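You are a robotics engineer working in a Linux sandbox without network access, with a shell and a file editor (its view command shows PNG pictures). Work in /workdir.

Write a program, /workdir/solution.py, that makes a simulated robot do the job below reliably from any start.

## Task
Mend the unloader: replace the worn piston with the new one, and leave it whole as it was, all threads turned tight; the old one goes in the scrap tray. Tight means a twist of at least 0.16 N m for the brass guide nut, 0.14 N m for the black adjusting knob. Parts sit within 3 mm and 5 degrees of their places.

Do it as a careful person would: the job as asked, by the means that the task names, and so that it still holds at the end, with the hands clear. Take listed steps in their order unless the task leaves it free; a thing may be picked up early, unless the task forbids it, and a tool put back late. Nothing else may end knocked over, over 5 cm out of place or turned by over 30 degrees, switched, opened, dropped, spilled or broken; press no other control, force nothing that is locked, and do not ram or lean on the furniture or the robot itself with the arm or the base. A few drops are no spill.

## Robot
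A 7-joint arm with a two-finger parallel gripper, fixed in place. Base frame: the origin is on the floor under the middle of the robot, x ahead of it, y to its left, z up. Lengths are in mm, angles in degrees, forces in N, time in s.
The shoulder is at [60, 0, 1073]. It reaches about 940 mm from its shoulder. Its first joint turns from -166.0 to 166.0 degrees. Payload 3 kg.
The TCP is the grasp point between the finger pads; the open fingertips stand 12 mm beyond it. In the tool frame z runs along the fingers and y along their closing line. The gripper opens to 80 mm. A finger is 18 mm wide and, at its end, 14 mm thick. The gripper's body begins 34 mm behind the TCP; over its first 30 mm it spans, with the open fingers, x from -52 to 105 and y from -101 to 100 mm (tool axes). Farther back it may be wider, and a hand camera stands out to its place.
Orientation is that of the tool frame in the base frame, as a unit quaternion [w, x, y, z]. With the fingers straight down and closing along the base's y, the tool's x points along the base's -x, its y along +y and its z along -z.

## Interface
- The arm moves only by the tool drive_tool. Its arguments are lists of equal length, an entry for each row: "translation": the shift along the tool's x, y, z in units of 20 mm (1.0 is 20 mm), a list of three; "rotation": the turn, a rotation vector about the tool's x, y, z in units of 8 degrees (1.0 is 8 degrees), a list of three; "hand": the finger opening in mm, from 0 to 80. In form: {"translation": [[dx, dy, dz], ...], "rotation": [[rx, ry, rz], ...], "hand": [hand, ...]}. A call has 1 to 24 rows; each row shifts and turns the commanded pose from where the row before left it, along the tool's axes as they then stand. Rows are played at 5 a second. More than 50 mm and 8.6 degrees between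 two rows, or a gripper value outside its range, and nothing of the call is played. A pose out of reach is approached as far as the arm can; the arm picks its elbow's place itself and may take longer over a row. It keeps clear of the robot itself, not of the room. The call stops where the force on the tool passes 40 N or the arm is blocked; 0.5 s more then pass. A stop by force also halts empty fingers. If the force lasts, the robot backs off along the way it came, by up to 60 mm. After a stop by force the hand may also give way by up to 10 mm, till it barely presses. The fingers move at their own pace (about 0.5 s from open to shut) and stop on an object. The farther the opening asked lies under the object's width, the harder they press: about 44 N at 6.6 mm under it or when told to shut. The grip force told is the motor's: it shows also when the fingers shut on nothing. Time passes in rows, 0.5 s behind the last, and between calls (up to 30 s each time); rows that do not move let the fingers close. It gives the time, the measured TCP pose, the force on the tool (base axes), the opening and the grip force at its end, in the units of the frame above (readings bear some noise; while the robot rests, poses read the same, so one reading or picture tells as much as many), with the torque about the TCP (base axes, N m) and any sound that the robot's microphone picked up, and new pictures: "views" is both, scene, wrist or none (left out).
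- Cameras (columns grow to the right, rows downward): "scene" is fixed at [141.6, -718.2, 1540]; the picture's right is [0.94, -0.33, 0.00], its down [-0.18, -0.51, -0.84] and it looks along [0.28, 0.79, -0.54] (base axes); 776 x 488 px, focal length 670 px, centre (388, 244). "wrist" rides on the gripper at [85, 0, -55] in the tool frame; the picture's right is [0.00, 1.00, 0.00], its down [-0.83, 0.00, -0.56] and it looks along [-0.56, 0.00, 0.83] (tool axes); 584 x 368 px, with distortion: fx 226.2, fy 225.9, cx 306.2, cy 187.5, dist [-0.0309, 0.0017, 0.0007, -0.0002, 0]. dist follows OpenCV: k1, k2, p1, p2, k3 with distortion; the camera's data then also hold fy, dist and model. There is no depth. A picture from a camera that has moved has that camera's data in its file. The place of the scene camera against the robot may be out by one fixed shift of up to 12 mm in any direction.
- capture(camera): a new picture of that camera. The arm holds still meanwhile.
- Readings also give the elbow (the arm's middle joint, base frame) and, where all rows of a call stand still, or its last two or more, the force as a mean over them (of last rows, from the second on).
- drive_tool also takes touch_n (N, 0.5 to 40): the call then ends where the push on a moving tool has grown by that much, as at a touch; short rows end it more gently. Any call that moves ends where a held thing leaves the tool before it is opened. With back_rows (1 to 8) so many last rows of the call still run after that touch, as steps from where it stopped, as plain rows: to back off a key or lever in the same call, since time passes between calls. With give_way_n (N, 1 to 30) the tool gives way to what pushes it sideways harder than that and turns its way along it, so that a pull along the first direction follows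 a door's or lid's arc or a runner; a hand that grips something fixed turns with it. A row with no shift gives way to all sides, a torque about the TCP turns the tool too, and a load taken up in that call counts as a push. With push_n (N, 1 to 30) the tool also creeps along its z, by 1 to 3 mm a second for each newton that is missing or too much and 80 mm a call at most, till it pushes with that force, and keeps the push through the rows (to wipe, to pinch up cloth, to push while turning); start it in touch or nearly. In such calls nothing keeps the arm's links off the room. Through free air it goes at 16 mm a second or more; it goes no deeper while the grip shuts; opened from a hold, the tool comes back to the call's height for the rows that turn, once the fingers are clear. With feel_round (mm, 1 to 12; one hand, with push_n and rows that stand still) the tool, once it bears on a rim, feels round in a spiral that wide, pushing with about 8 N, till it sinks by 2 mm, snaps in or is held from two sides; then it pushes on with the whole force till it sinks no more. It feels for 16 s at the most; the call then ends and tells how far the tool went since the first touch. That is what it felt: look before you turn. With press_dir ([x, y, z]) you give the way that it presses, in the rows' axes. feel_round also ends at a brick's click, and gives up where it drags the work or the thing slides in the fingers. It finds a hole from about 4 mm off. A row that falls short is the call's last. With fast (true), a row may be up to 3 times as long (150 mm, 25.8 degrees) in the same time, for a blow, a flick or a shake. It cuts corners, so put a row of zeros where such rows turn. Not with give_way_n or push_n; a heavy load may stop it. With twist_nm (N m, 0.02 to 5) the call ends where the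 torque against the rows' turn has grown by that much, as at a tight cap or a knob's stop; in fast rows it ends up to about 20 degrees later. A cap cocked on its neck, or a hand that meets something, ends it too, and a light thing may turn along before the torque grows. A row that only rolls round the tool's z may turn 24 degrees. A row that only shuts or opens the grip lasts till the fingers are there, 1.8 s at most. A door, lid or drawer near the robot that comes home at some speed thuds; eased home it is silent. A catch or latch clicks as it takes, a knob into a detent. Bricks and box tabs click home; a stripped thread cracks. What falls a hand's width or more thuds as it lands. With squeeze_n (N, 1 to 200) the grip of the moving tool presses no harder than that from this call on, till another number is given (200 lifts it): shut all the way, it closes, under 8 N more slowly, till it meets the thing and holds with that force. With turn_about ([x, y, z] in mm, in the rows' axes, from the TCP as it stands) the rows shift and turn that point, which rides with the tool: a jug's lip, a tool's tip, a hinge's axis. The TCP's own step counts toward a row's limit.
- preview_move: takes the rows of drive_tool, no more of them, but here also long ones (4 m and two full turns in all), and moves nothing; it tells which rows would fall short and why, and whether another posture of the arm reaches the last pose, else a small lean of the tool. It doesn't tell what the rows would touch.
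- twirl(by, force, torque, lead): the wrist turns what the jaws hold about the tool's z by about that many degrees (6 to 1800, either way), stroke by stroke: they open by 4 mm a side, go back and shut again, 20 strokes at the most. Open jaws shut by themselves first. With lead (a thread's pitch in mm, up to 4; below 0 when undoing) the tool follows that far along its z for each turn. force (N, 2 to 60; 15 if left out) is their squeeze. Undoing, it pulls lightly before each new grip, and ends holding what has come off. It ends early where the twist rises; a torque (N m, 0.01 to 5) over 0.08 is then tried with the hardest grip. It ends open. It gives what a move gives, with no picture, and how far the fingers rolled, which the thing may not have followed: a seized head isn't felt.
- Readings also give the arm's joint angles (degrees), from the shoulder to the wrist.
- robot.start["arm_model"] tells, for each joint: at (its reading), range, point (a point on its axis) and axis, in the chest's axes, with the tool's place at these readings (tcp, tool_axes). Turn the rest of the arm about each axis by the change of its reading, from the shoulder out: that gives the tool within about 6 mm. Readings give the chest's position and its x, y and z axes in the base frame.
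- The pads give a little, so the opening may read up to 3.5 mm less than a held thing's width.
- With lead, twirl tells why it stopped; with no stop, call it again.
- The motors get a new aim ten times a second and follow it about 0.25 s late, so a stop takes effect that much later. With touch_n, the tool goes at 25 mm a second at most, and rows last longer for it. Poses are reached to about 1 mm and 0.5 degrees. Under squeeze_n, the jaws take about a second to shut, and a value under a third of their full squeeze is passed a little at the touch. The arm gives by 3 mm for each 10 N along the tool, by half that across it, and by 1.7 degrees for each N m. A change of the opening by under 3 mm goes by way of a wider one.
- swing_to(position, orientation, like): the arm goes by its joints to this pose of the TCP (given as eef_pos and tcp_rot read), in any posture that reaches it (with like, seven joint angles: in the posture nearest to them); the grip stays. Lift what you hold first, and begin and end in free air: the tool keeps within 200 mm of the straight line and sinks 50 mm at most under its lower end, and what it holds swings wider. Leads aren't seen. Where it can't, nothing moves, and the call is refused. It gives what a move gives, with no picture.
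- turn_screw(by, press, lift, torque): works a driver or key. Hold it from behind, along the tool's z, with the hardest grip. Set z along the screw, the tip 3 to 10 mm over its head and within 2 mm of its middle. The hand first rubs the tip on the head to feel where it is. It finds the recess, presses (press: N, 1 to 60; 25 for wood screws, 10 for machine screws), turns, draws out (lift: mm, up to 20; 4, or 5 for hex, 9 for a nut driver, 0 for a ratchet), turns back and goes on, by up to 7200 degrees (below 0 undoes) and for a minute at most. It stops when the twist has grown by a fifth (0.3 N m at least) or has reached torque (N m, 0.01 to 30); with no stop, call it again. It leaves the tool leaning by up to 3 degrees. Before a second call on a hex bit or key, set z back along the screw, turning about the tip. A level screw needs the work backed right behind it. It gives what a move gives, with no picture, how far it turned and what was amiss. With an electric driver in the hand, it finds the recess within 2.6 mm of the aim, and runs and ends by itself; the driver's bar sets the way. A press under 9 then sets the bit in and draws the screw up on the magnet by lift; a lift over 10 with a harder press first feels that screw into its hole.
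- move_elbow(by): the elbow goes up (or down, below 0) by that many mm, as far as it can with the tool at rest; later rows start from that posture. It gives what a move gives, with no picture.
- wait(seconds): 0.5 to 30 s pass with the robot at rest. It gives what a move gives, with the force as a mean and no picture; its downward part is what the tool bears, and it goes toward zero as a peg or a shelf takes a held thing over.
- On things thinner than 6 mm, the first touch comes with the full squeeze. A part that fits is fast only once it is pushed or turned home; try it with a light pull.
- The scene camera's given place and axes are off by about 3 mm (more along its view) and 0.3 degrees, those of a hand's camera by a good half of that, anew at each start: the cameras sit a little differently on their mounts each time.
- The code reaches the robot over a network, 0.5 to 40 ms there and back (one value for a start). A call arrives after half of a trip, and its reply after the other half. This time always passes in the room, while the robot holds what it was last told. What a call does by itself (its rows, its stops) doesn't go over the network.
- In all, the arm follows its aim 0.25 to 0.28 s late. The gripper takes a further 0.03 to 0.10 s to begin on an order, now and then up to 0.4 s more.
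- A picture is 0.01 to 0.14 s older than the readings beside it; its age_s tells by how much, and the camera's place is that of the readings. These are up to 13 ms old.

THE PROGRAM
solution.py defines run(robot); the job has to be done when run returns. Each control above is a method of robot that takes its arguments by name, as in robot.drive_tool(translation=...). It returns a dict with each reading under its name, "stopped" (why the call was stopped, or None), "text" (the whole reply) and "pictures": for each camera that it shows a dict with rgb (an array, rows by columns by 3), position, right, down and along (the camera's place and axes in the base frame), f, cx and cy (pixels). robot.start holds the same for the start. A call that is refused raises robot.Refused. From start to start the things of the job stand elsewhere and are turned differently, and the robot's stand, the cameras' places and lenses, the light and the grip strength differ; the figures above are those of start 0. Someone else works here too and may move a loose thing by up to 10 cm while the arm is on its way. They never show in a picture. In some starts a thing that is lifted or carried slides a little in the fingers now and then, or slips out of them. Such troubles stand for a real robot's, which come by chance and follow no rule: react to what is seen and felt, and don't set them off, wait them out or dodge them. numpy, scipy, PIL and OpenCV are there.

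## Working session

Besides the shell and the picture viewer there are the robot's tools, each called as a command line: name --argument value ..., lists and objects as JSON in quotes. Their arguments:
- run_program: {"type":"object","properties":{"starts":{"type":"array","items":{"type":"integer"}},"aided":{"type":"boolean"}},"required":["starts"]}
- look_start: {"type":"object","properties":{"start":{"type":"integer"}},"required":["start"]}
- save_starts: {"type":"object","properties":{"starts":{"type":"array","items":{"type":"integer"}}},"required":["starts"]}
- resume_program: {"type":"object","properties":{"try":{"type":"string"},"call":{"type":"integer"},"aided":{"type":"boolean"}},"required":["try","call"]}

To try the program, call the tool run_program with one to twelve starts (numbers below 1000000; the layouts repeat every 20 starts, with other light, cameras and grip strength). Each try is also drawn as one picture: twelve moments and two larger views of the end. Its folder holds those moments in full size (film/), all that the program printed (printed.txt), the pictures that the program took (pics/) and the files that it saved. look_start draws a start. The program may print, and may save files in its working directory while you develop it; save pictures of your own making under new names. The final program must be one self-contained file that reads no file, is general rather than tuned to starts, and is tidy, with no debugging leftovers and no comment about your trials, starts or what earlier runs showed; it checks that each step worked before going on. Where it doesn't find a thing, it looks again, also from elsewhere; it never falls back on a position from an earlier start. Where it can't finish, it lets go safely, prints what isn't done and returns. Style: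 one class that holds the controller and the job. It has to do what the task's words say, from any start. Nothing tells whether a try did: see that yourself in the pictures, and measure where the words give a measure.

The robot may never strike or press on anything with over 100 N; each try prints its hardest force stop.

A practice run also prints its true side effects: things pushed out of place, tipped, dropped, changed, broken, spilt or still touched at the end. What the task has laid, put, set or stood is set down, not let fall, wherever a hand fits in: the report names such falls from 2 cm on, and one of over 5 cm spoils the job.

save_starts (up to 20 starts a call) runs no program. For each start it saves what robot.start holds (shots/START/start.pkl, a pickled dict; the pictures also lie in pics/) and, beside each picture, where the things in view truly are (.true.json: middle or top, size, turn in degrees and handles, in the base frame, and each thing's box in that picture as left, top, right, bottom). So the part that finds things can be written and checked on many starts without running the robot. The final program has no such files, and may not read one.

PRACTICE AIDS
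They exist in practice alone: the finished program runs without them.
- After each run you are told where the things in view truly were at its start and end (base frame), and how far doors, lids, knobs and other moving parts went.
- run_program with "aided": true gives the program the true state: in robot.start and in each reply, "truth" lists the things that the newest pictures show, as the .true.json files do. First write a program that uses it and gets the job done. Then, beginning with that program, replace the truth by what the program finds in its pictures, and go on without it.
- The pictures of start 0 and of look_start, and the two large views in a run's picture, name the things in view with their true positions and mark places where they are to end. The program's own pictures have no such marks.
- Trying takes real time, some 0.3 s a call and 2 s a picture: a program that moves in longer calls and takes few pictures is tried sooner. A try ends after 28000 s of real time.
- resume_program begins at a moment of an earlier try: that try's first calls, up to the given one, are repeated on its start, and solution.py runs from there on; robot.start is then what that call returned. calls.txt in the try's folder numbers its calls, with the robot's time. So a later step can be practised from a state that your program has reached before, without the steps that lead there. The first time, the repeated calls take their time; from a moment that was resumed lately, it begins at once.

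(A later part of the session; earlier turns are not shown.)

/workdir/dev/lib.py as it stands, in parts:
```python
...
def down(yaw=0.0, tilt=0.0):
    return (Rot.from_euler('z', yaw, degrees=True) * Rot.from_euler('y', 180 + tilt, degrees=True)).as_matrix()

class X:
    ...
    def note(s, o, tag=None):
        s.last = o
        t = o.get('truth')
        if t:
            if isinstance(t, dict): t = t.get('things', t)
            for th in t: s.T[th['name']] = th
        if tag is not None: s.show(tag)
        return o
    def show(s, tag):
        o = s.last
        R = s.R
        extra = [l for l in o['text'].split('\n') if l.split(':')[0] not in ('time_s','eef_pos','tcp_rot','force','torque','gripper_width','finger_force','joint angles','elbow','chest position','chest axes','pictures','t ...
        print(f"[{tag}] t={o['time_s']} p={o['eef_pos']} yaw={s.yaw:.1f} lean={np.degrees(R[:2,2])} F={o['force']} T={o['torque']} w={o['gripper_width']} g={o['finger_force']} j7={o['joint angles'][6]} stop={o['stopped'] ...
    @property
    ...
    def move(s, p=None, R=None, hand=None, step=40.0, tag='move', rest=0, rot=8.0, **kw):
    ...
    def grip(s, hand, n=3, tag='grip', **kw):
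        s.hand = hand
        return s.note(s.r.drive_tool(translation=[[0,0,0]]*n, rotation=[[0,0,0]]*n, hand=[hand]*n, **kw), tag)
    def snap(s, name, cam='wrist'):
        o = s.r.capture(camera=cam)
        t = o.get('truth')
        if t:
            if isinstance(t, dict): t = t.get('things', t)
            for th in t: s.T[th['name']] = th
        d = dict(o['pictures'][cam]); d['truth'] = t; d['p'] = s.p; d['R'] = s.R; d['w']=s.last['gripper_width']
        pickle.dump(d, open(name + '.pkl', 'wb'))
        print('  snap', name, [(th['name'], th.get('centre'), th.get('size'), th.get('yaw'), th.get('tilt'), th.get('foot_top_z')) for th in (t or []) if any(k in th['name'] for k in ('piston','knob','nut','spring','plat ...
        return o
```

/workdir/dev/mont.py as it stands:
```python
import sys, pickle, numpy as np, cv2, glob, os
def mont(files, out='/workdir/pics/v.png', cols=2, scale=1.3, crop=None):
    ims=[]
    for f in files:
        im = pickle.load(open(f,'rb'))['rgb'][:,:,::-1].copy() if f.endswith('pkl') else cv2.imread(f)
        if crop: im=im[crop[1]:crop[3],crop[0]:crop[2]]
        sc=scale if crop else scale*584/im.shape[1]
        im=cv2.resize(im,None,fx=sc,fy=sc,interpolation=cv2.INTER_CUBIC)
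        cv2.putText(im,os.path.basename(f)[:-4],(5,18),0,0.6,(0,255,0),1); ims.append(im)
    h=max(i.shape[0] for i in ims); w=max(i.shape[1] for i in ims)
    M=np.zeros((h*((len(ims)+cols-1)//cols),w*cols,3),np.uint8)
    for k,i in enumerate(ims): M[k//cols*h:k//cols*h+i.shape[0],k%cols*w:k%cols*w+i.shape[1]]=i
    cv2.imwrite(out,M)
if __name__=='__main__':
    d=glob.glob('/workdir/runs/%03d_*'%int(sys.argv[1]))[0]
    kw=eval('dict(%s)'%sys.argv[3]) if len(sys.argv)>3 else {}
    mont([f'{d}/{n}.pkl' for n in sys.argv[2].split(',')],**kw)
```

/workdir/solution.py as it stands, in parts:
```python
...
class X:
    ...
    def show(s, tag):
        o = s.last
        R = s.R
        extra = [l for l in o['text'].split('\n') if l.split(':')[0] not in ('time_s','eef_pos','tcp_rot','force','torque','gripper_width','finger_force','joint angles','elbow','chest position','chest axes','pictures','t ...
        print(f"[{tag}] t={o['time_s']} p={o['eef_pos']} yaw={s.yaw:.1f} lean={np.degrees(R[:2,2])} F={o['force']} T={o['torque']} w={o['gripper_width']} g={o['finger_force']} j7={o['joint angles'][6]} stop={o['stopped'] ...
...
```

run_program --starts '[15]' --aided true

```text
start 15: the program ran to its end; ended at 57 s after 48 calls; force stops 0; side effects: none; picture: runs/004_start15/film.png
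truly, at the start (base frame, mm): new piston middle [560.0, 160.0, 772.0], turned -90.0 degrees; black adjusting knob middle [540.0, 350.0, 823.0], turned -90.0 degrees; scrap top [462.0, 520.0, 726.0], turned -83.0 degrees; scrap tray middle [462.0, 520.0, 737.0], turned -83.0 degrees; black spray gun middle [603.0, 13.0, 738.0], turned -80.0 degrees; unloader leaflet middle [767.0, 425.0, 855.0], turned -91.0 degrees
truly, at the end (base frame, mm): new piston middle [560.0, 160.0, 772.0], turned -90.0 degrees; black adjusting knob middle [540.0, 350.0, 823.0], turned -90.0 degrees; scrap top [462.0, 520.0, 726.0], turned -83.0 degrees; unloader leaflet middle [767.0, 425.0, 855.0], turned -91.0 degrees; scrap tray middle [462.0, 520.0, 737.0], turned -83.0 degrees; black filter housing middle [770.0, 66.0, 766.0], turned -90.0 degrees; black spray gun middle [603.0, 13.0, 738.0], turned -80.0 degrees
 1 err [-0.2  0.8  0.2] yaw -0.00 [0. 0.] None
[-0.3  0.   0. ] 1 err [0.  0.9 0.2] yaw -0.00 [0. 0.] None
[-0.3  0.   0. ] 1 err [0.3 0.9 0.3] yaw -0.00 [0. 0.] None
[-0.3  0.   0. ] 1 err [-0.6  0.2  0.2] yaw -0.00 [0. 0.] None
[-0.3  0.   0. ] 1 err [-0.3  0.2  0. ] yaw -0.00 [0. 0.] None
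[0.  0.3 0. ] 1 err [-0.3 -0.1  0.1] yaw -0.00 [0. 0.] None
[0.  0.3 0. ] 1 err [-0.3 -0.4  0.1] yaw -0.00 [0. 0.] None
[0.  0.3 0. ] 1 err [-0.1  0.2  0.2] yaw -0.00 [0. 0.] None
[0.  0.3 0. ] 1 err [ 0.  -0.2  0.3] yaw -0.00 [0. 0.] None
[ 0.  -0.3  0. ] 1 err [0.  0.1 0.3] yaw -0.00 [0. 0.] None
[ 0.  -0.3  0. ] 1 err [0.  0.4 0.3] yaw -0.00 [0. 0.] None
[ 0.  -0.3  0. ] 1 err [0.  0.7 0.3] yaw -0.00 [0. 0.] None
[ 0.  -0.3  0. ] 1 err [-0.3  0.2  0.1] yaw -0.00 [0. 0.] None
[ 0.  0. 20.] 2 err [-1.   0.1 -0.1] yaw -0.00 [0. 0.] None
[  0.   0. -20.] 2 err [0.1 0.2 0.6] yaw -0.00 [0. 0.] None
[ 0.  0. 20.] 10 err [-0.5  1.2  0.7] yaw -0.00 [0. 0.] None
[  0.   0. -20.] 10 err [0.4 0.9 0.7] yaw -0.00 [0. 0.] None
[ 0.  0. 60.] 10 err [-0.3 -0.3  0.7] yaw -0.00 [0. 0.] None
[  0.   0. -10.] 3 err [0.  0.1 0.3] yaw -0.00 [0. 0.] None
[  0.   0. -10.] 3 err [ 0.   0.1 -0.1] yaw -0.00 [0. 0.] None
[  0.   0. -10.] 3 err [-0.8  0.4  1. ] yaw -0.00 [0. 0.] None
[  0.   0. -10.] 3 err [-0.4  0.7  1.1] yaw -0.00 [0. 0.] None
[  0.   0. -10.] 3 err [-0.7 -0.1  1.3] yaw -0.00 [0. 0.] None
[  0.   0. -10.] 3 err [-0.6 -0.3  0.5] yaw -0.00 [0. 0.] None
[-100.    0.    0.] 5 err [-1.   1.  -0.4] yaw -0.00 [0.11 0.  ] None
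[100.   0.   0.] 5 err [ 0.7 -0.9  1.6] yaw -0.00 [-0.11  0.  ] None
[   0. -100.    0.] 5 err [-0.7 -0.7  1.6] yaw -0.00 [0.   0.11] None
[  0. 100.   0.] 5 err [0.1 0.2 1.5] yaw -0.11 [-0.   -0.11] None
[0. 0. 0.] 5 err [-0.2  0.3  1.2] yaw -0.00 [0. 0.] [0.2, 0.1, -0.02]
[-100.    0.    0.] 5 err [-1.1  0.4  2.9] yaw -0.00 [0.11 0.  ] None
[100.   0.   0.] 5 err [-0.2  0.   0.7] yaw -0.00 [-0.11  0.  ] None
[   0. -100.    0.] 5 err [0.8 0.7 1.1] yaw -0.00 [0.   0.11] None
[  0. 100.   0.] 5 err [0.5 0.5 1.2] yaw -0.00 [ 0.   -0.11] None
[0. 0. 0.] 5 err [0.4 0.4 1.1] yaw -0.00 [0. 0.] [0.04, 0.01, 0.25]
roll [-0.2 -0.5  0.8] yaw 45.28 [-0.06 -0.15]
roll [0.1 0.1 1. ] yaw 90.32 [ 0.   -0.16]
roll [ 0.4 -0.6  1.8] yaw 135.33 [-0.11  0.04]
roll [-0.2  0.   1.2] yaw -179.66 [ 0.   -0.34]
roll [-0.1  0.2  0.3] yaw 134.72 [-0.11  0.04]
roll [-0.3  0.4  0.5] yaw 89.92 [-0.08  0.24]
roll [0.3 1.1 0.4] yaw 44.52 [-0.15  0.06]
roll [0.4 0.9 0.9] yaw -0.46 [0.23 0.23]
```

```bash
cd /workdir && head -12 runs/004*/printed.txt
```

```text
[move] t=1.8 p=[539.3, 351.6, 901.1] yaw=-0.0 lean=[-0.11 -0.11] F=[-0.1, 0.2, 0.7] T=[-0.01, -0.01, 0.0] w=80.0 g=0.1 j7=37.7 stop=None 
[0. 0. 0.] 3 err [-1.   1.3  1. ] yaw -0.00 [0. 0.] [0.13, -0.11, -0.06]
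[0. 0. 0.] 10 err [-1.   1.3  1. ] yaw -0.00 [0. 0.] [-0.02, -0.02, 0.1]
[0.3 0.  0. ] 1 err [-1.3  1.3  1. ] yaw -0.00 [0. 0.] None
[0.3 0.  0. ] 1 err [-0.6  1.1  0.1] yaw -0.00 [0. 0.] None
[0.3 0.  0. ] 1 err [-0.9  1.1  0.2] yaw -0.00 [0. 0.] None
[0.3 0.  0. ] 1 err [-0.2  0.8  0.2] yaw -0.00 [0. 0.] None
[-0.3  0.   0. ] 1 err [0.  0.9 0.2] yaw -0.00 [0. 0.] None
[-0.3  0.   0. ] 1 err [0.3 0.9 0.3] yaw -0.00 [0. 0.] None
[-0.3  0.   0. ] 1 err [-0.6  0.2  0.2] yaw -0.00 [0. 0.] None
[-0.3  0.   0. ] 1 err [-0.3  0.2  0. ] yaw -0.00 [0. 0.] None
[0.  0.3 0. ] 1 err [-0.3 -0.1  0.1] yaw -0.00 [0. 0.] None
```

```bash
cd /workdir && cat >> dev/lib.py <<'EOF'
    def go(s, p, R=None, tol=0.4, tag='go', **kw):
        p=np.array(p,float); R = s.R if R is None else R
        o=s.move(p, R, tag=None, **kw)
        for i in range(5):
            if o['stopped'] or np.linalg.norm((s.p-p)*[1,1,.6])<tol: break
            o=s.move(s.p+(p-s.p)*(1 if i==0 else .7), R if i<2 else None, tag=None)
        if tag: s.show(tag+str(i))
        return o
EOF
cat > dev/e3.py <<'EOF'
def run(robot):
    s = X(robot); s.hand = 80
    k = np.array(s.T['black adjusting knob']['centre'])
    s.go([k[0], k[1], 900], down(0))
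    s.go([k[0], k[1], 850], down(0), step=15)
    for i in range(8):
        s.note(robot.twirl(by=-360, force=30, lead=-3),'twirl'); s.snap('g%d'%i)
        if s.last['finger_force']>3: break
    s.hand=0
    s.note(robot.wait(seconds=1),'wait')
    for i in range(4):
        s.move(s.p+[0,0,22], step=5, touch_n=6); s.snap('u%d'%i)
    s.snap('h','scene')
EOF
cat dev/lib.py dev/e3.py > solution.py
```

```text
(no output)
```

run_program --starts '[15]' --aided true

```text
start 15: the program ran to its end; ended at 191 s after 34 calls; force stops 0; side effects: uv wheel is still touched; picture: runs/005_start15/film.png
truly, at the start (base frame, mm): new piston middle [560.0, 160.0, 772.0], turned -90.0 degrees; black adjusting knob middle [540.0, 350.0, 823.0], turned -90.0 degrees; scrap top [462.0, 520.0, 726.0], turned -83.0 degrees; scrap tray middle [462.0, 520.0, 737.0], turned -83.0 degrees; black spray gun middle [603.0, 13.0, 738.0], turned -80.0 degrees; unloader leaflet middle [767.0, 425.0, 855.0], turned -91.0 degrees
truly, at the end (base frame, mm): new piston middle [560.0, 160.0, 772.0], turned -90.0 degrees; blue spring middle [540.0, 350.0, 825.0], turned -90.0 degrees; white thrust collar middle [540.0, 350.0, 845.0], turned -90.0 degrees; brass guide nut middle [540.0, 350.0, 800.0], turned -90.0 degrees; black adjusting knob middle [541.0, 350.0, 894.0], turned -90.0 degrees; scrap top [462.0, 520.0, 726.0], turned -83.0 degrees; unloader leaflet middle [767.0, 425.0, 855.0], turned -91.0 degrees; scrap tray middle [462.0, 520.0, 737.0], turned -83.0 degrees; black filter housing middle [770.0, 66.0, 766.0], turned -90.0 degrees; black spray gun middle [603.0, 13.0, 738.0], turned -80.0 degrees
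48.3 lean=[-0.38 -0.35] F=[-0.5, 1.0, -1.1] T=[0.03, 0.01, 0.02] w=69.3 g=0.1 j7=-152.9 stop=None mean force: [-0.02, 0.02, 0.2]
[move] t=185.8 p=[541.8, 351.0, 859.3] yaw=-148.3 lean=[-0.52 -0.27] F=[-0.2, -1.0, -1.5] T=[0.01, -0.01, -0.02] w=52.8 g=35.7 j7=-153.0 stop=stopped in row 3: the force on the tool changed by as much as was asked; the commanded pose now lies on the row's line, as far along as the tool got stopped in row 3: the force on the tool changed by as much as was asked; the commanded pose now lies on the row's line, as far along as the tool got
  snap u0 [('new piston', [560.0, 160.0, 772.0], [24.0, 24.0, 92.0], -90.0, 0, [726.0, 818.0]), ('black adjusting knob', [540.0, 350.0, 828.0], [55.0, 55.0, 79.0], -90.0, 0, [789.0, 868.0])]
[move] t=187.4 p=[542.9, 350.4, 880.5] yaw=-148.3 lean=[-0.52 -0.27] F=[-0.3, -0.5, -1.0] T=[0.0, -0.02, 0.01] w=52.8 g=35.6 j7=-154.3 stop=None 
  snap u1 [('new piston', [560.0, 160.0, 772.0], [24.0, 24.0, 92.0], -90.0, 0, [726.0, 818.0]), ('black adjusting knob', [541.0, 349.0, 850.0], [55.0, 55.0, 79.0], -90.0, 0, [810.0, 889.0])]
[move] t=189.0 p=[543.8, 351.5, 903.3] yaw=-148.3 lean=[-0.52 -0.27] F=[-0.6, -0.8, -0.3] T=[-0.01, -0.01, -0.02] w=52.8 g=36.5 j7=-155.7 stop=None 
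  snap u2 [('new piston', [560.0, 160.0, 772.0], [24.0, 24.0, 92.0], -90.0, 0, [726.0, 818.0]), ('brass guide nut', [540.0, 350.0, 800.0], [35.0, 30.0, 23.0], -90.0, 0, [788.0, 811.0]), ('black adjusting knob', [542.0, 350.0, 872.0], [55.0, 55.0, 79.0], -90.0, 0, [833.0, 912.0])]
[move] t=190.6 p=[542.8, 351.7, 925.0] yaw=-148.3 lean=[-0.52 -0.27] F=[0.4, -1.4, -0.5] T=[-0.02, -0.02, 0.0] w=52.8 g=36.6 j7=-157.0 stop=None 
  snap u3 [('new piston', [560.0, 160.0, 772.0], [24.0, 24.0, 92.0], -90.0, 0, [726.0, 818.0]), ('blue spring', [540.0, 350.0, 825.0], [22.0, 21.0, 28.0], -90.0, 0, [811.0, 839.0]), ('brass guide nut', [540.0, 350.0, 800.0], [35.0, 30.0, 23.0], -90.0, 0, [788.0, 811.0]), ('black adjusting knob', [541.0, 350.0, 894.0], [55.0, 55.0, 79.0], -90.0, 0, [855.0, 934.0])]
  snap h [('new piston', [560.0, 160.0, 772.0], [24.0, 24.0, 92.0], -90.0, 0, [726.0, 818.0]), ('blue spring', [540.0, 350.0, 825.0], [22.0, 21.0, 28.0], -90.0, 0, [811.0, 839.0]), ('white thrust collar', [540.0, 350.0, 845.0], [25.0, 24.0, 11.0], -90.0, 0, [839.0, 850.0]), ('brass guide nut', [540.0, 350.0, 800.0], [35.0, 30.0, 23.0], -90.0, 0, [788.0, 811.0]), ('black adjusting knob', [541.0, 350.0, 894.0], [55.0, 55.0, 79.0], -90.0, 0, [854.0, 934.0])]
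```

```bash
cd /workdir && sed "s/('new piston[^)]*)//" runs/005*/printed.txt | head -14; cat runs/005*/calls.txt | tail -5
```

```text
[go1] t=2.5 p=[540.0, 349.7, 900.3] yaw=-0.0 lean=[0. 0.] F=[0.4, -0.4, -0.2] T=[0.0, -0.04, 0.04] w=80.0 g=0.1 j7=37.4 stop=None 
[go4] t=7.6 p=[539.6, 349.2, 849.4] yaw=-0.0 lean=[0. 0.] F=[-0.1, -0.4, -0.7] T=[-0.01, 0.0, -0.03] w=80.0 g=0.1 j7=37.9 stop=None 
[twirl] t=33.4 p=[540.3, 350.1, 851.6] yaw=-179.7 lean=[-0.34  0.23] F=[-0.2, 0.7, 0.2] T=[0.03, -0.02, 0.0] w=69.9 g=0.1 j7=-124.9 stop=None mean force: [0.08, -0.07, 0.01] | fingers rolled: -360.0 | strokes: 3
  snap g0 [, ('black adjusting knob', [540.0, 350.0, 825.0], [55.0, 55.0, 79.0], -90.0, 0, [785.0, 864.0])]
[twirl] t=67.0 p=[539.6, 350.0, 854.2] yaw=-179.2 lean=[-0.79 -1.27] F=[-0.3, 0.4, -0.2] T=[-0.02, 0.01, 0.02] w=69.8 g=0.2 j7=-124.7 stop=None mean force: [0.19, 0.12, -0.02] | fingers rolled: -360.0 | strokes: 3
  snap g1 [, ('black adjusting knob', [540.0, 350.0, 827.0], [55.0, 55.0, 79.0], -90.0, 0, [787.0, 866.0])]
[twirl] t=103.2 p=[540.1, 349.8, 856.6] yaw=-179.4 lean=[-0.8  -1.15] F=[-0.7, -0.2, 0.6] T=[0.0, 0.02, -0.02] w=69.9 g=0.1 j7=-124.7 stop=None mean force: [-0.42, -0.35, -0.16] | fingers rolled: -360.0 | strokes: 3
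  snap g2 [, ('black adjusting knob', [540.0, 350.0, 828.0], [55.0, 55.0, 79.0], -88.0, 0, [789.0, 868.0])]
[twirl] t=116.5 p=[540.1, 350.1, 857.0] yaw=-151.8 lean=[-0.75 -0.31] F=[0.0, 0.2, 0.4] T=[0.02, 0.0, 0.04] w=69.5 g=0.0 j7=-150.0 stop=it turns too hard, or the strokes slip, at about 2.23 N m mean force: [-0.23, 0.13, -0.02] | fingers rolled: -29.0 | strokes: 2 | stopped: it turns too hard, or the strokes slip, at about 2.23 N m
  snap g3 [, ('black adjusting knob', [540.0, 350.0, 828.0], [55.0, 55.0, 79.0], -87.0, 0, [789.0, 868.0])]
[twirl] t=128.6 p=[540.4, 350.2, 857.0] yaw=-141.4 lean=[-0.68 -0.48] F=[0.5, 0.6, -0.4] T=[-0.02, 0.02, 0.03] w=65.2 g=0.1 j7=-159.2 stop=it turns too hard, or the strokes slip, at about 2.28 N m mean force: [-0.1, -0.15, 0.38] | fingers rolled: -11.0 | strokes: 2 | stopped: it turns too hard, or the strokes slip, at about 2.28 N m
  snap g4 [, ('black adjusting knob', [540.0, 350.0, 828.0], [55.0, 55.0, 79.0], -89.0, 0, [789.0, 868.0])]
[twirl] t=149.9 p=[541.6, 350.7, 857.7] yaw=-152.5 lean=[-0.81 -0.55] F=[-1.1, 0.4, -0.2] T=[-0.01, 0.01, -0.03] w=68.9 g=0.1 j7=-149.3 stop=it turns too hard, or the strokes slip, at about 1.60 N m mean force: [0.26, -0.11, 0.24] | fingers rolled: -50.0 | strokes: 3 | stopped: it turns too hard, or the strokes slip, at about 1.60 N m
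  snap g5 [, ('black adjusting knob', [540.0, 350.0, 828.0], [55.0, 55.0, 79.0], -90.0, 0, [788.0, 867.0])]
30 189.0 s drive_tool
31 189.0 s capture
32 190.6 s drive_tool
33 190.6 s capture
34 190.6 s capture
```

```bash
cd /workdir && sed "s/('new piston[^)]*)//" runs/005*/printed.txt | sed -n 15,19p;  cat runs/005*/calls.txt | head -26 | tr '\n' ';'; python3 dev/mont.py 5 g2,g3,u1,u2,u3,h
```

```text
[twirl] t=162.4 p=[541.2, 350.9, 857.6] yaw=-137.5 lean=[-0.73 -0.65] F=[0.2, -0.3, 0.7] T=[-0.03, 0.02, 0.0] w=66.6 g=0.0 j7=-162.5 stop=it turns too hard, or the strokes slip, at about 1.70 N m mean force: [-0.11, -0.16, 0.07] | fingers rolled: -12.0 | strokes: 2 | stopped: it turns too hard, or the strokes slip, at about 1.70 N m
  snap g6 [, ('black adjusting knob', [540.0, 350.0, 828.0], [55.0, 55.0, 79.0], -90.0, 0, [788.0, 867.0])]
[twirl] t=183.1 p=[542.3, 350.6, 859.0] yaw=-148.3 lean=[-0.38 -0.35] F=[0.8, 0.7, 0.0] T=[0.0, 0.0, 0.0] w=69.3 g=0.0 j7=-152.9 stop=it turns too hard, or the strokes slip, at about 1.47 N m mean force: [0.08, 0.15, 0.01] | fingers rolled: -50.0 | strokes: 3 | stopped: it turns too hard, or the strokes slip, at about 1.47 N m
  snap g7 [, ('black adjusting knob', [540.0, 350.0, 828.0], [55.0, 55.0, 79.0], -91.0, 0, [788.0, 867.0])]
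[wait] t=184.7 p=[542.3, 350.6, 859.0] yaw=-148.3 lean=[-0.38 -0.35] F=[-0.5, 1.0, -1.1] T=[0.03, 0.01, 0.02] w=69.3 g=0.1 j7=-152.9 stop=None mean force: [-0.02, 0.02, 0.2]
1 1.8 s drive_tool;2 2.5 s drive_tool;3 3.9 s drive_tool;4 4.6 s drive_tool;5 5.4 s drive_tool;6 6.1 s drive_tool;7 6.8 s drive_tool;8 7.6 s drive_tool;9 33.4 s twirl;10 33.5 s capture;11 67.0 s twirl;12 67.0 s capture;13 103.2 s twirl;14 103.2 s capture;15 116.5 s twirl;16 116.5 s capture;17 128.6 s twirl;18 128.7 s capture;19 149.9 s twirl;20 149.9 s capture;21 162.4 s twirl;22 162.4 s capture;23 183.1 s twirl;24 183.2 s capture;25 184.7 s wait;26 185.8 s drive_tool;
```

View /workdir/pics/v.png

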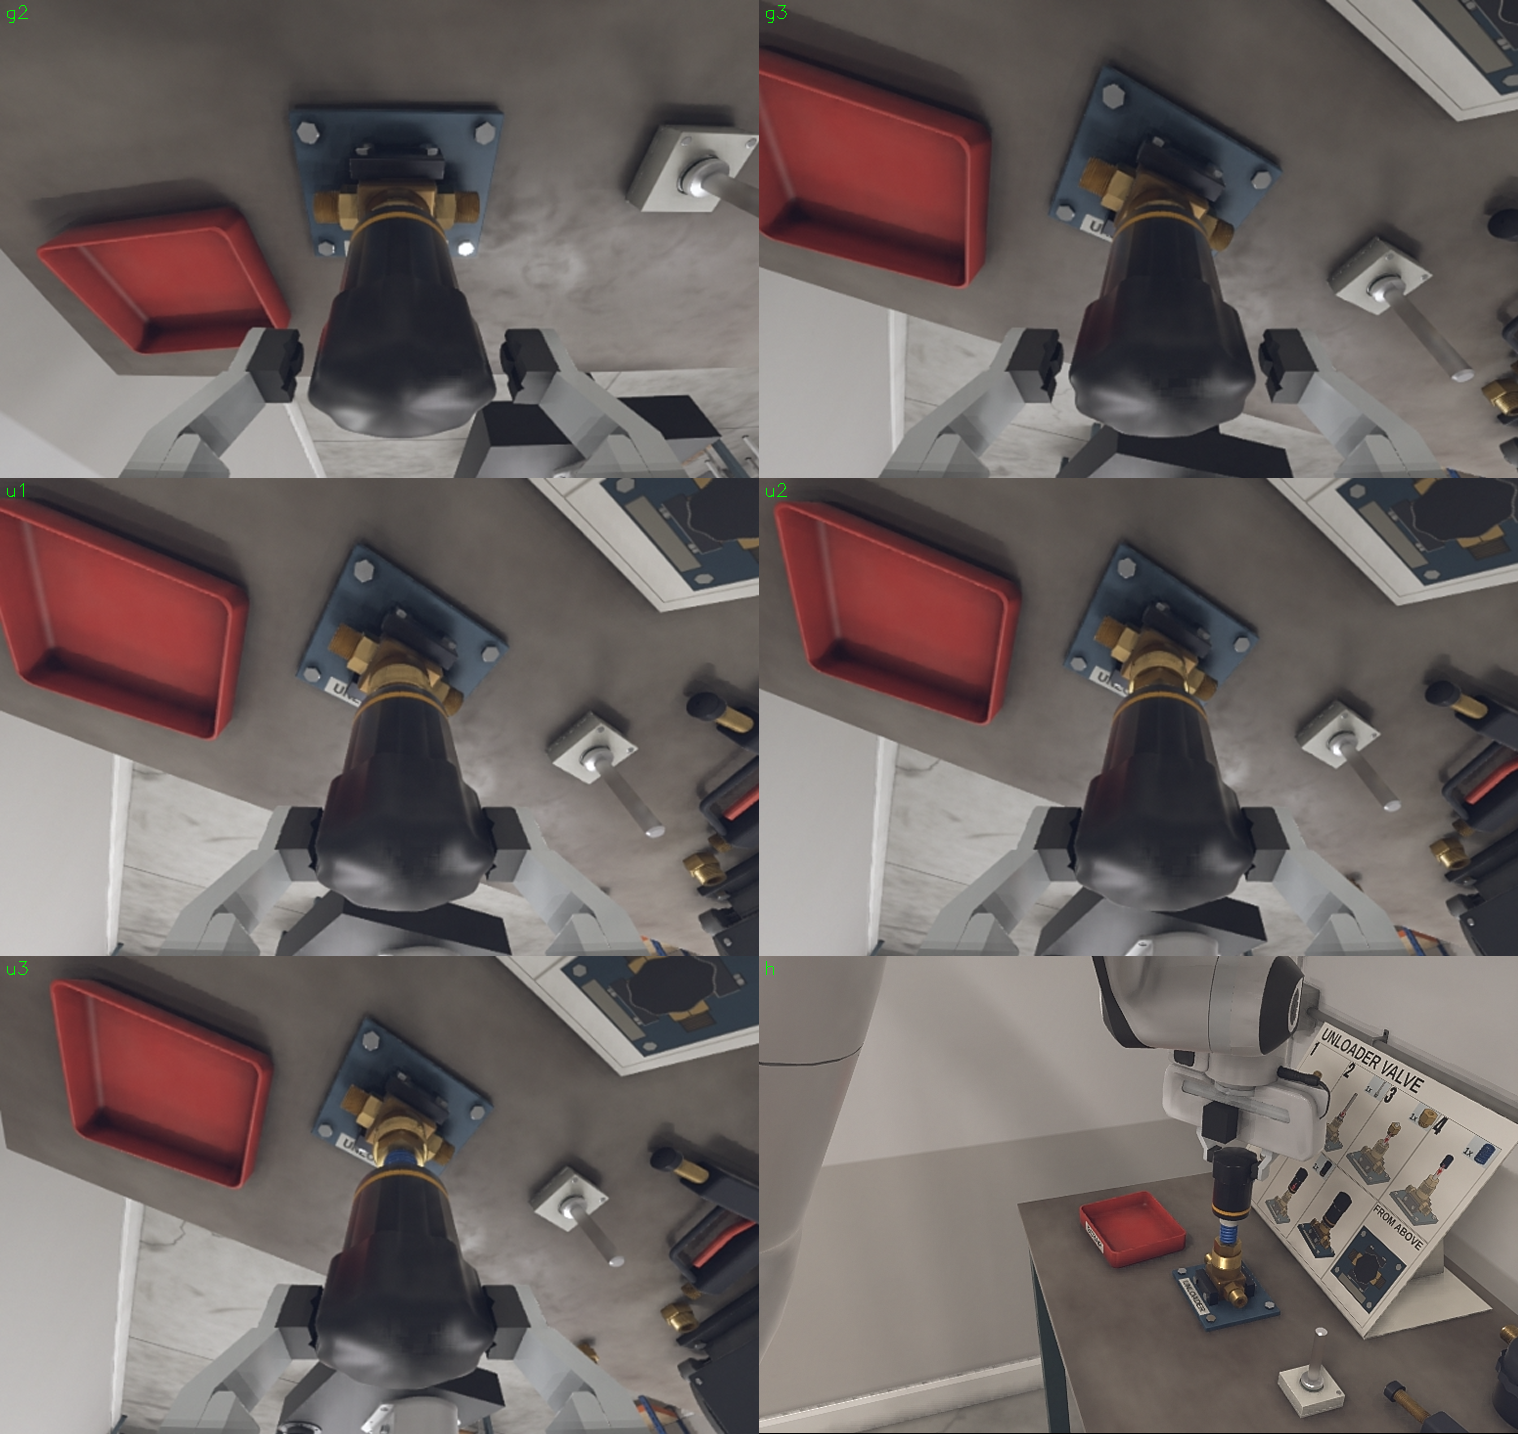

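```bash
cd /workdir && python3 - <<'EOF'
s=open('dev/lib.py').read()
s=s.replace("""        print('  snap', name, [(th['name'], th.get('centre'), th.get('size'), th.get('yaw'), th.get('tilt'), th.get('foot_top_z')) for th in (t or []) if any(k in th['name'] for k in ('piston','knob','nut','spring','plate','seat','collar','washer','body'))])""",
"""        L=[(th['name'], th.get('centre'), th.get('size'), th.get('yaw'), th.get('tilt'), th.get('foot_top_z')) for th in (t or []) if any(k in th['name'] for k in ('piston','knob','nut','spring','plate','seat','collar','washer','body'))]
        s.seen=getattr(s,'seen',{})
        print('  snap', name, str([l for l in L if s.seen.get(l[0])!=l]).replace('.0',''))
        for l in L: s.seen[l[0]]=l""")
s=s.replace("stop={o['stopped']}\", ' | '.join(extra))","\", ' | '.join(extra).replace('the force on the tool changed by as much as was asked; the commanded pose now lies on the row\\'s line, as far along as the tool got','TOUCH'))")
open('dev/lib.py','w').write(s)
EOF
cat > dev/e4.py <<'EOF'
def run(robot):
    s = X(robot); s.hand = 0
    k = np.array([540,350.])
    s.move(s.p+[0,0,25], step=10)
    s.move([k[0]-130, k[1]-20, 950], down(-74)); s.move([k[0]-130, k[1]-20, 950], down(0))
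    s.go([k[0]-130, k[1]-20, 800], down(0), tol=1)
    s.move(s.p-[0,0,15], step=1, touch_n=4); s.snap('a')
    s.grip(80)
    s.move(s.p+[0,0,130]); s.snap('b')
    s.go([k[0], k[1], 900], down(0)); s.snap('c')
    s.go([k[0], k[1], 875], down(0)); s.snap('d')
    s.go([k[0], k[1], 875], down(90)); s.snap('e')
    s.go([k[0], k[1], 875], down(0))
    s.go([k[0]-40, k[1], 875], down(0,-30)); s.snap('f')
    s.go([k[0], k[1], 890], down(0)); s.snap('h','scene')
EOF
cat dev/lib.py dev/e4.py > solution.py
```

```text
(no output)
```

resume_program --try "005_start15" --call 34 --aided true

```text
start 15: the program ran to its end; ended at 235 s after 55 calls; force stops 0; side effects: none; picture: runs/006_start15/film.png
truly, at the start (base frame, mm): new piston middle [560.0, 160.0, 772.0], turned -90.0 degrees; black adjusting knob middle [540.0, 350.0, 823.0], turned -90.0 degrees; scrap top [462.0, 520.0, 726.0], turned -83.0 degrees; scrap tray middle [462.0, 520.0, 737.0], turned -83.0 degrees; black spray gun middle [603.0, 13.0, 738.0], turned -80.0 degrees; unloader leaflet middle [767.0, 425.0, 855.0], turned -91.0 degrees
truly, at the end (base frame, mm): new piston middle [560.0, 160.0, 772.0], turned -90.0 degrees; blue spring middle [540.0, 350.0, 825.0], turned -90.0 degrees; white thrust collar middle [540.0, 350.0, 845.0], turned -90.0 degrees; brass guide nut middle [540.0, 350.0, 800.0], turned -90.0 degrees; black adjusting knob middle [411.0, 327.0, 761.0], turned 0.0 degrees; worn piston middle [540.0, 350.0, 808.0], turned -90.0 degrees; scrap top [462.0, 520.0, 726.0], turned -83.0 degrees; scrap tray middle [462.0, 520.0, 737.0], turned -83.0 degrees; unloader leaflet middle [767.0, 425.0, 855.0], turned -91.0 degrees; black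 filter housing middle [770.0, 66.0, 766.0], turned -90.0 degrees; black spray gun middle [603.0, 13.0, 738.0], turned -80.0 degrees
('new piston', [560, 160, 772], [24, 24, 92], -90, 0, [726, 818]), ('blue spring', [540, 350, 825], [22, 21, 28], -90, 0, [811, 839]), ('white thrust collar', [540, 350, 845], [25, 24, 11], -90, 0, [839, 850]), ('brass guide nut', [540, 350, 800], [35, 30, 23], -90, 0, [788, 811]), ('black adjusting knob', [411, 327, 762], [55, 55, 79], 0, 0, [722, 801])]
[grip] t=206.2 p=[409.5, 329.0, 792.6] yaw=-57.8 lean=[ 0.45 -0.38] F=[0.4, -0.1, -0.7] T=[0.01, -0.03, 0.0] w=80.2 g=0.1 j7=-208.1  mean force: [-0.05, 0.16, -0.07]
[move] t=207.6 p=[410.6, 330.1, 924.0] yaw=-57.9 lean=[ 0.33 -0.58] F=[0.6, -0.1, -1.2] T=[0.0, 0.01, -0.02] w=80.2 g=0.1 j7=-208.5  
  snap b [('black adjusting knob', [411, 327, 761], [55, 55, 79], 0, 0, [722, 801]), ('worn piston', [540, 350, 808], [24, 24, 92], -90, 0, [762, 854])]
[go4] t=212.1 p=[424.6, 336.5, 920.6] yaw=-58.7 lean=[ 1.03 -0.97] F=[-0.1, 0.3, 0.3] T=[-0.01, 0.0, 0.0] w=80.2 g=0.1 j7=-208.9  out of reach, approached as far as the arm can: row 1 (row 1: joint 2, 7 at its end (1 is at the shoulder); short by 21.0 mm and 1.0 degrees)
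  snap c []
[go4] t=216.6 p=[443.9, 343.5, 910.9] yaw=-60.7 lean=[ 1.28 -1.68] F=[0.9, 0.5, -0.1] T=[0.02, -0.05, -0.01] w=80.2 g=0.1 j7=-208.7  out of reach, approached as far as the arm can: row 1 (row 1: joint 2, 7 at its end (1 is at the shoulder); short by 32.0 mm and 1.0 degrees)
  snap d []
[go4] t=221.2 p=[455.3, 345.4, 904.7] yaw=-61.8 lean=[ 1.81 -1.88] F=[0.5, 0.1, 0.3] T=[0.0, 0.0, -0.04] w=80.2 g=0.0 j7=-208.8  out of reach, approached as far as the arm can: row 1 (row 1: joint 2, 7 at its end (1 is at the shoulder); short by 28.0 mm and 0.0 degrees)
  snap e []
[go4] t=225.7 p=[468.8, 348.9, 898.2] yaw=-63.0 lean=[ 2.18 -2.14] F=[-0.4, -0.7, -0.9] T=[0.0, -0.05, 0.03] w=80.2 g=0.0 j7=-208.8  out of reach, approached as far as the arm can: row 1 (row 1: joint 2, 7 at its end (1 is at the shoulder); short by 20.0 mm and 1.0 degrees)
[go4] t=230.2 p=[475.6, 346.8, 893.0] yaw=-63.4 lean=[ 2.62 -2.29] F=[0.3, 0.3, -0.2] T=[-0.01, 0.0, 0.05] w=80.2 g=0.1 j7=-208.9  out of reach, approached as far as the arm can: row 1 (row 1: joint 7 at its end (1 is at the shoulder); short by 20.0 mm and 0.0 degrees)
  snap f []
[go4] t=234.7 p=[479.4, 346.8, 893.2] yaw=-63.9 lean=[ 2.45 -2.34] F=[0.4, 0.9, 0.1] T=[0.0, 0.0, 0.0] w=80.2 g=0.1 j7=-208.9  out of reach, approached as far as the arm can: row 1 (row 1: joint 7 at its end (1 is at the shoulder); short by 20.0 mm and 0.0 degrees)
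  snap h []
```

```bash
cd /workdir && ls runs; tail -1 runs/006*/calls.txt; python3 dev/mont.py 6 a,b,d,e,f,h
```

```text
003_start15
004_start15
005_start15
006_start15
89 234.7 s capture
```

View /workdir/pics/v.png

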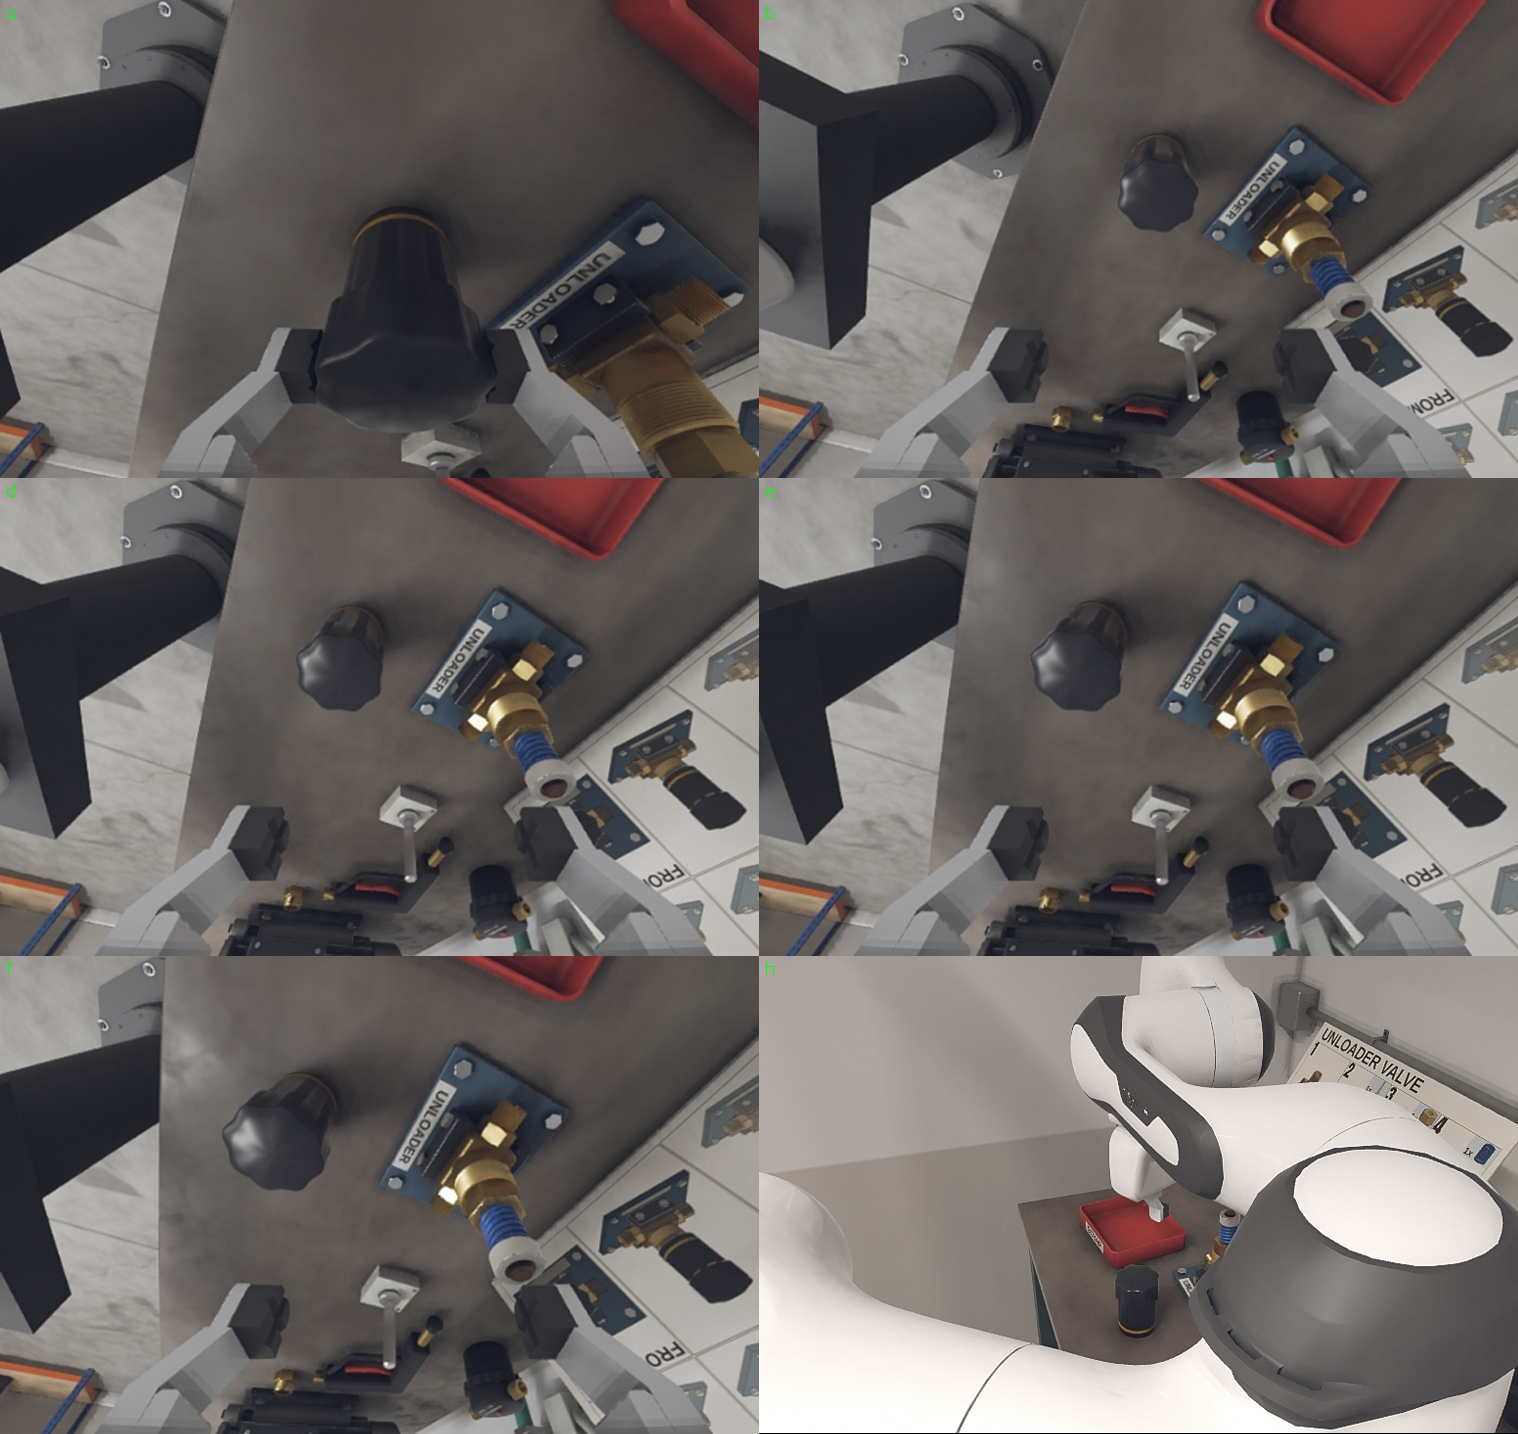

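```bash
cd /workdir && cat > dev/lib.py <<'EOF'
import numpy as np, cv2, pickle
from scipy.spatial.transform import Rotation as Rot
np.set_printoptions(suppress=True, precision=2, linewidth=160)

def down(yaw=0.0, tilt=0.0):
    return (Rot.from_euler('z', yaw, degrees=True) * Rot.from_euler('y', 180 + tilt, degrees=True)).as_matrix()
NAMES={'new piston':'new','worn piston':'old','black adjusting knob':'knob','blue spring':'spring','white thrust collar':'collar','brass guide nut':'nut','scrap':'scrap'}
class X:
    def __init__(s, robot):
        s.r = robot; s.last = robot.start; s.T = {}; s.seen={}
        s.note(robot.start); s.hand = 0 if s.last['finger_force']>3 else min(80,s.last['gripper_width'])
    def truth(s,o):
        for th in o.get('truth') or []:
            if th['name'] in NAMES: s.T[NAMES[th['name']]] = th
    def note(s, o, tag=None):
        s.last = o; s.truth(o)
        if tag is not None: s.show(tag)
        return o
    def news(s):
        out=''
        for n,th in s.T.items():
            l=f"{n}{th.get('centre',th.get('top'))} y{th.get('yaw')} t{th.get('tilt')} {th.get('foot_top_z')}".replace('.0','').replace(', ',',')
            if s.seen.get(n)!=l: out+=' '+l
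            s.seen[n]=l
        return out
    def show(s, tag):
        o = s.last
        extra = [l for l in o['text'].split('\n') if l.split(':')[0] not in ('time_s','eef_pos','tcp_rot','force','mean force','torque','gripper_width','finger_force','joint angles','elbow','chest position','chest axes','pictures','truth',"joints allow a turn about the tool's z of")]
        e=' | '.join(extra).replace("the force on the tool changed by as much as was asked","TOUCH").replace("; the commanded pose now lies on the row's line, as far along as the tool got",'')
        l=np.degrees(s.R[:2,2])
        print(f"[{tag}] t={o['time_s']:.0f} p={o['eef_pos']} y={s.yaw:.1f} l={l[0]:.1f},{l[1]:.1f} F={o.get('mean force',o['force'])} T={o['torque']} w={o['gripper_width']} g={o['finger_force']:.0f}".replace(', ',','), e, s.news())
    @property
    def p(s): return np.array(s.last['eef_pos'], float)
    @property
    def F(s): return np.array(s.last.get('mean force',s.last['force']), float)
    @property
    def R(s):
        w, x, y, z = s.last['tcp_rot']; return Rot.from_quat([x, y, z, w]).as_matrix()
    @property
    def yaw(s):
        R = s.R; a=np.degrees(np.arctan2(-R[0,1], R[1,1])); return (a+100)%360-100
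    @property
    def tilt(s):
        M=Rot.from_euler('z',-s.yaw,degrees=True).as_matrix()@s.R; return np.degrees(np.arctan2(-M[0,2],-M[2,2]))
    def play(s, P, Rs, tag, rest=0, **kw):
        tr=[(Rs[i].T@(P[i+1]-P[i])/20).tolist() for i in range(len(P)-1)]+[[0,0,0]]*rest
        ro=[(Rot.from_matrix(Rs[i].T@Rs[i+1]).as_rotvec(degrees=True)/8).tolist() for i in range(len(P)-1)]+[[0,0,0]]*rest
        for i in range(0, len(tr), 24):
            o = s.r.drive_tool(translation=tr[i:i+24], rotation=ro[i:i+24], hand=[s.hand] * len(tr[i:i+24]), **kw)
            s.note(o)
            if o['stopped']: break
        if tag: s.show(tag)
        return o
    def move(s, p=None, yaw=None, tilt=0, hand=None, step=40.0, tag='move', rot=7.5, **kw):
        p0, R0, y0, t0 = s.p, s.R, s.yaw, s.tilt
        p = p0 if p is None else np.array(p, float); yaw = y0 if yaw is None else yaw
        if hand is not None: s.hand = hand
        n = int(max(1, np.ceil(np.linalg.norm(p - p0) / step), np.ceil(np.hypot(yaw-y0,tilt-t0) / rot)))
        u=np.arange(n+1)/n
        return s.play([p0+(p-p0)*a for a in u], [R0]+[down(y0+(yaw-y0)*a,t0+(tilt-t0)*a) for a in u[1:]], tag, **kw)
    def rel(s, d=(0,0,0), roll=0, n=None, step=10, tag='rel', rest=0, **kw):
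        d=np.array(d,float); n=n or int(max(1,np.ceil(np.linalg.norm(d)/step),np.ceil(abs(roll)/8)))
        R=down(s.yaw, round(s.tilt/5)*5)
        tr=[];ro=[]
        for i in range(n):
            Ri=R@Rot.from_euler('z',-roll*i/n,degrees=True).as_matrix()
            tr.append(np.round(Ri.T@d/n/20,6).tolist()); ro.append([0,0,-roll/n/8])
        tr+=[[0,0,0]]*rest; ro+=[[0,0,0]]*rest
        for i in range(0, len(tr), 24):
            o = s.r.drive_tool(translation=tr[i:i+24], rotation=ro[i:i+24], hand=[s.hand] * len(tr[i:i+24]), **kw)
            s.note(o)
            if o['stopped']: break
        if tag: s.show(tag)
        return o
    def grip(s, hand, n=3, tag='grip', **kw):
        s.hand = hand
        return s.note(s.r.drive_tool(translation=[[0,0,0]]*n, rotation=[[0,0,0]]*n, hand=[hand]*n, **kw), tag)
    def snap(s, name, cam='wrist'):
        o = s.r.capture(camera=cam); s.truth(o)
        d = dict(o['pictures'][cam]); d['truth'] = o.get('truth'); d['p'] = s.p; d['R'] = s.R; d['w']=s.last['gripper_width']
        pickle.dump(d, open(name + '.pkl', 'wb'))
        n=s.news()
        if n: print('  snap', name, n)
        return o
    def go(s, p, yaw=None, tilt=0, tol=0.4, tag='go', **kw):
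        p=np.array(p,float); yaw = s.yaw if yaw is None else yaw
        o=s.move(p, yaw, tilt, tag=None, **kw)
        for i in range(6):
            if o['stopped'] or np.linalg.norm((s.p-p)*[1,1,.5])<tol: break
            if i==0: o=s.move(s.p+(p-s.p)*.8, yaw, tilt, tag=None)
            else: o=s.rel((p-s.p)*.5, tag=None)
        if tag: s.show(tag+str(i))
        return o
EOF
cat > dev/e5.py <<'EOF'
def run(robot):
    s = X(robot); s.hand = 80
    k = np.array(s.T['knob']['centre'])
    s.go([k[0], k[1], 900], 0, tol=3)
    s.go([k[0], k[1], 850], 0, step=15)
    s.grip(0, squeeze_n=30)
    for i in range(10): s.rel(roll=2 if i<5 else 7)
    s.rel([0,0,.65],roll=135,n=17,twist_nm=.5,rest=3)
    for i in range(5):
        s.grip(70,n=1,tag=None); s.rel(roll=-180,n=8,tag=None); s.go([k[0],k[1],851+i*.87],0,tag=None); s.grip(0)
        s.rel([0,0,.87],roll=180 if i<4 else 120,n=23,twist_nm=.4,rest=3)
    for i in range(8):
        s.rel(roll=10,twist_nm=.3)
        o=s.rel([0,0,4],n=8,touch_n=8)
        s.grip(0,n=4)
        if s.F[2]>-3: break
        s.rel([0,0,s.F[2]*.3],tag=None)
EOF
cat dev/lib.py dev/e5.py > solution.py
```

```text
(no output)
```

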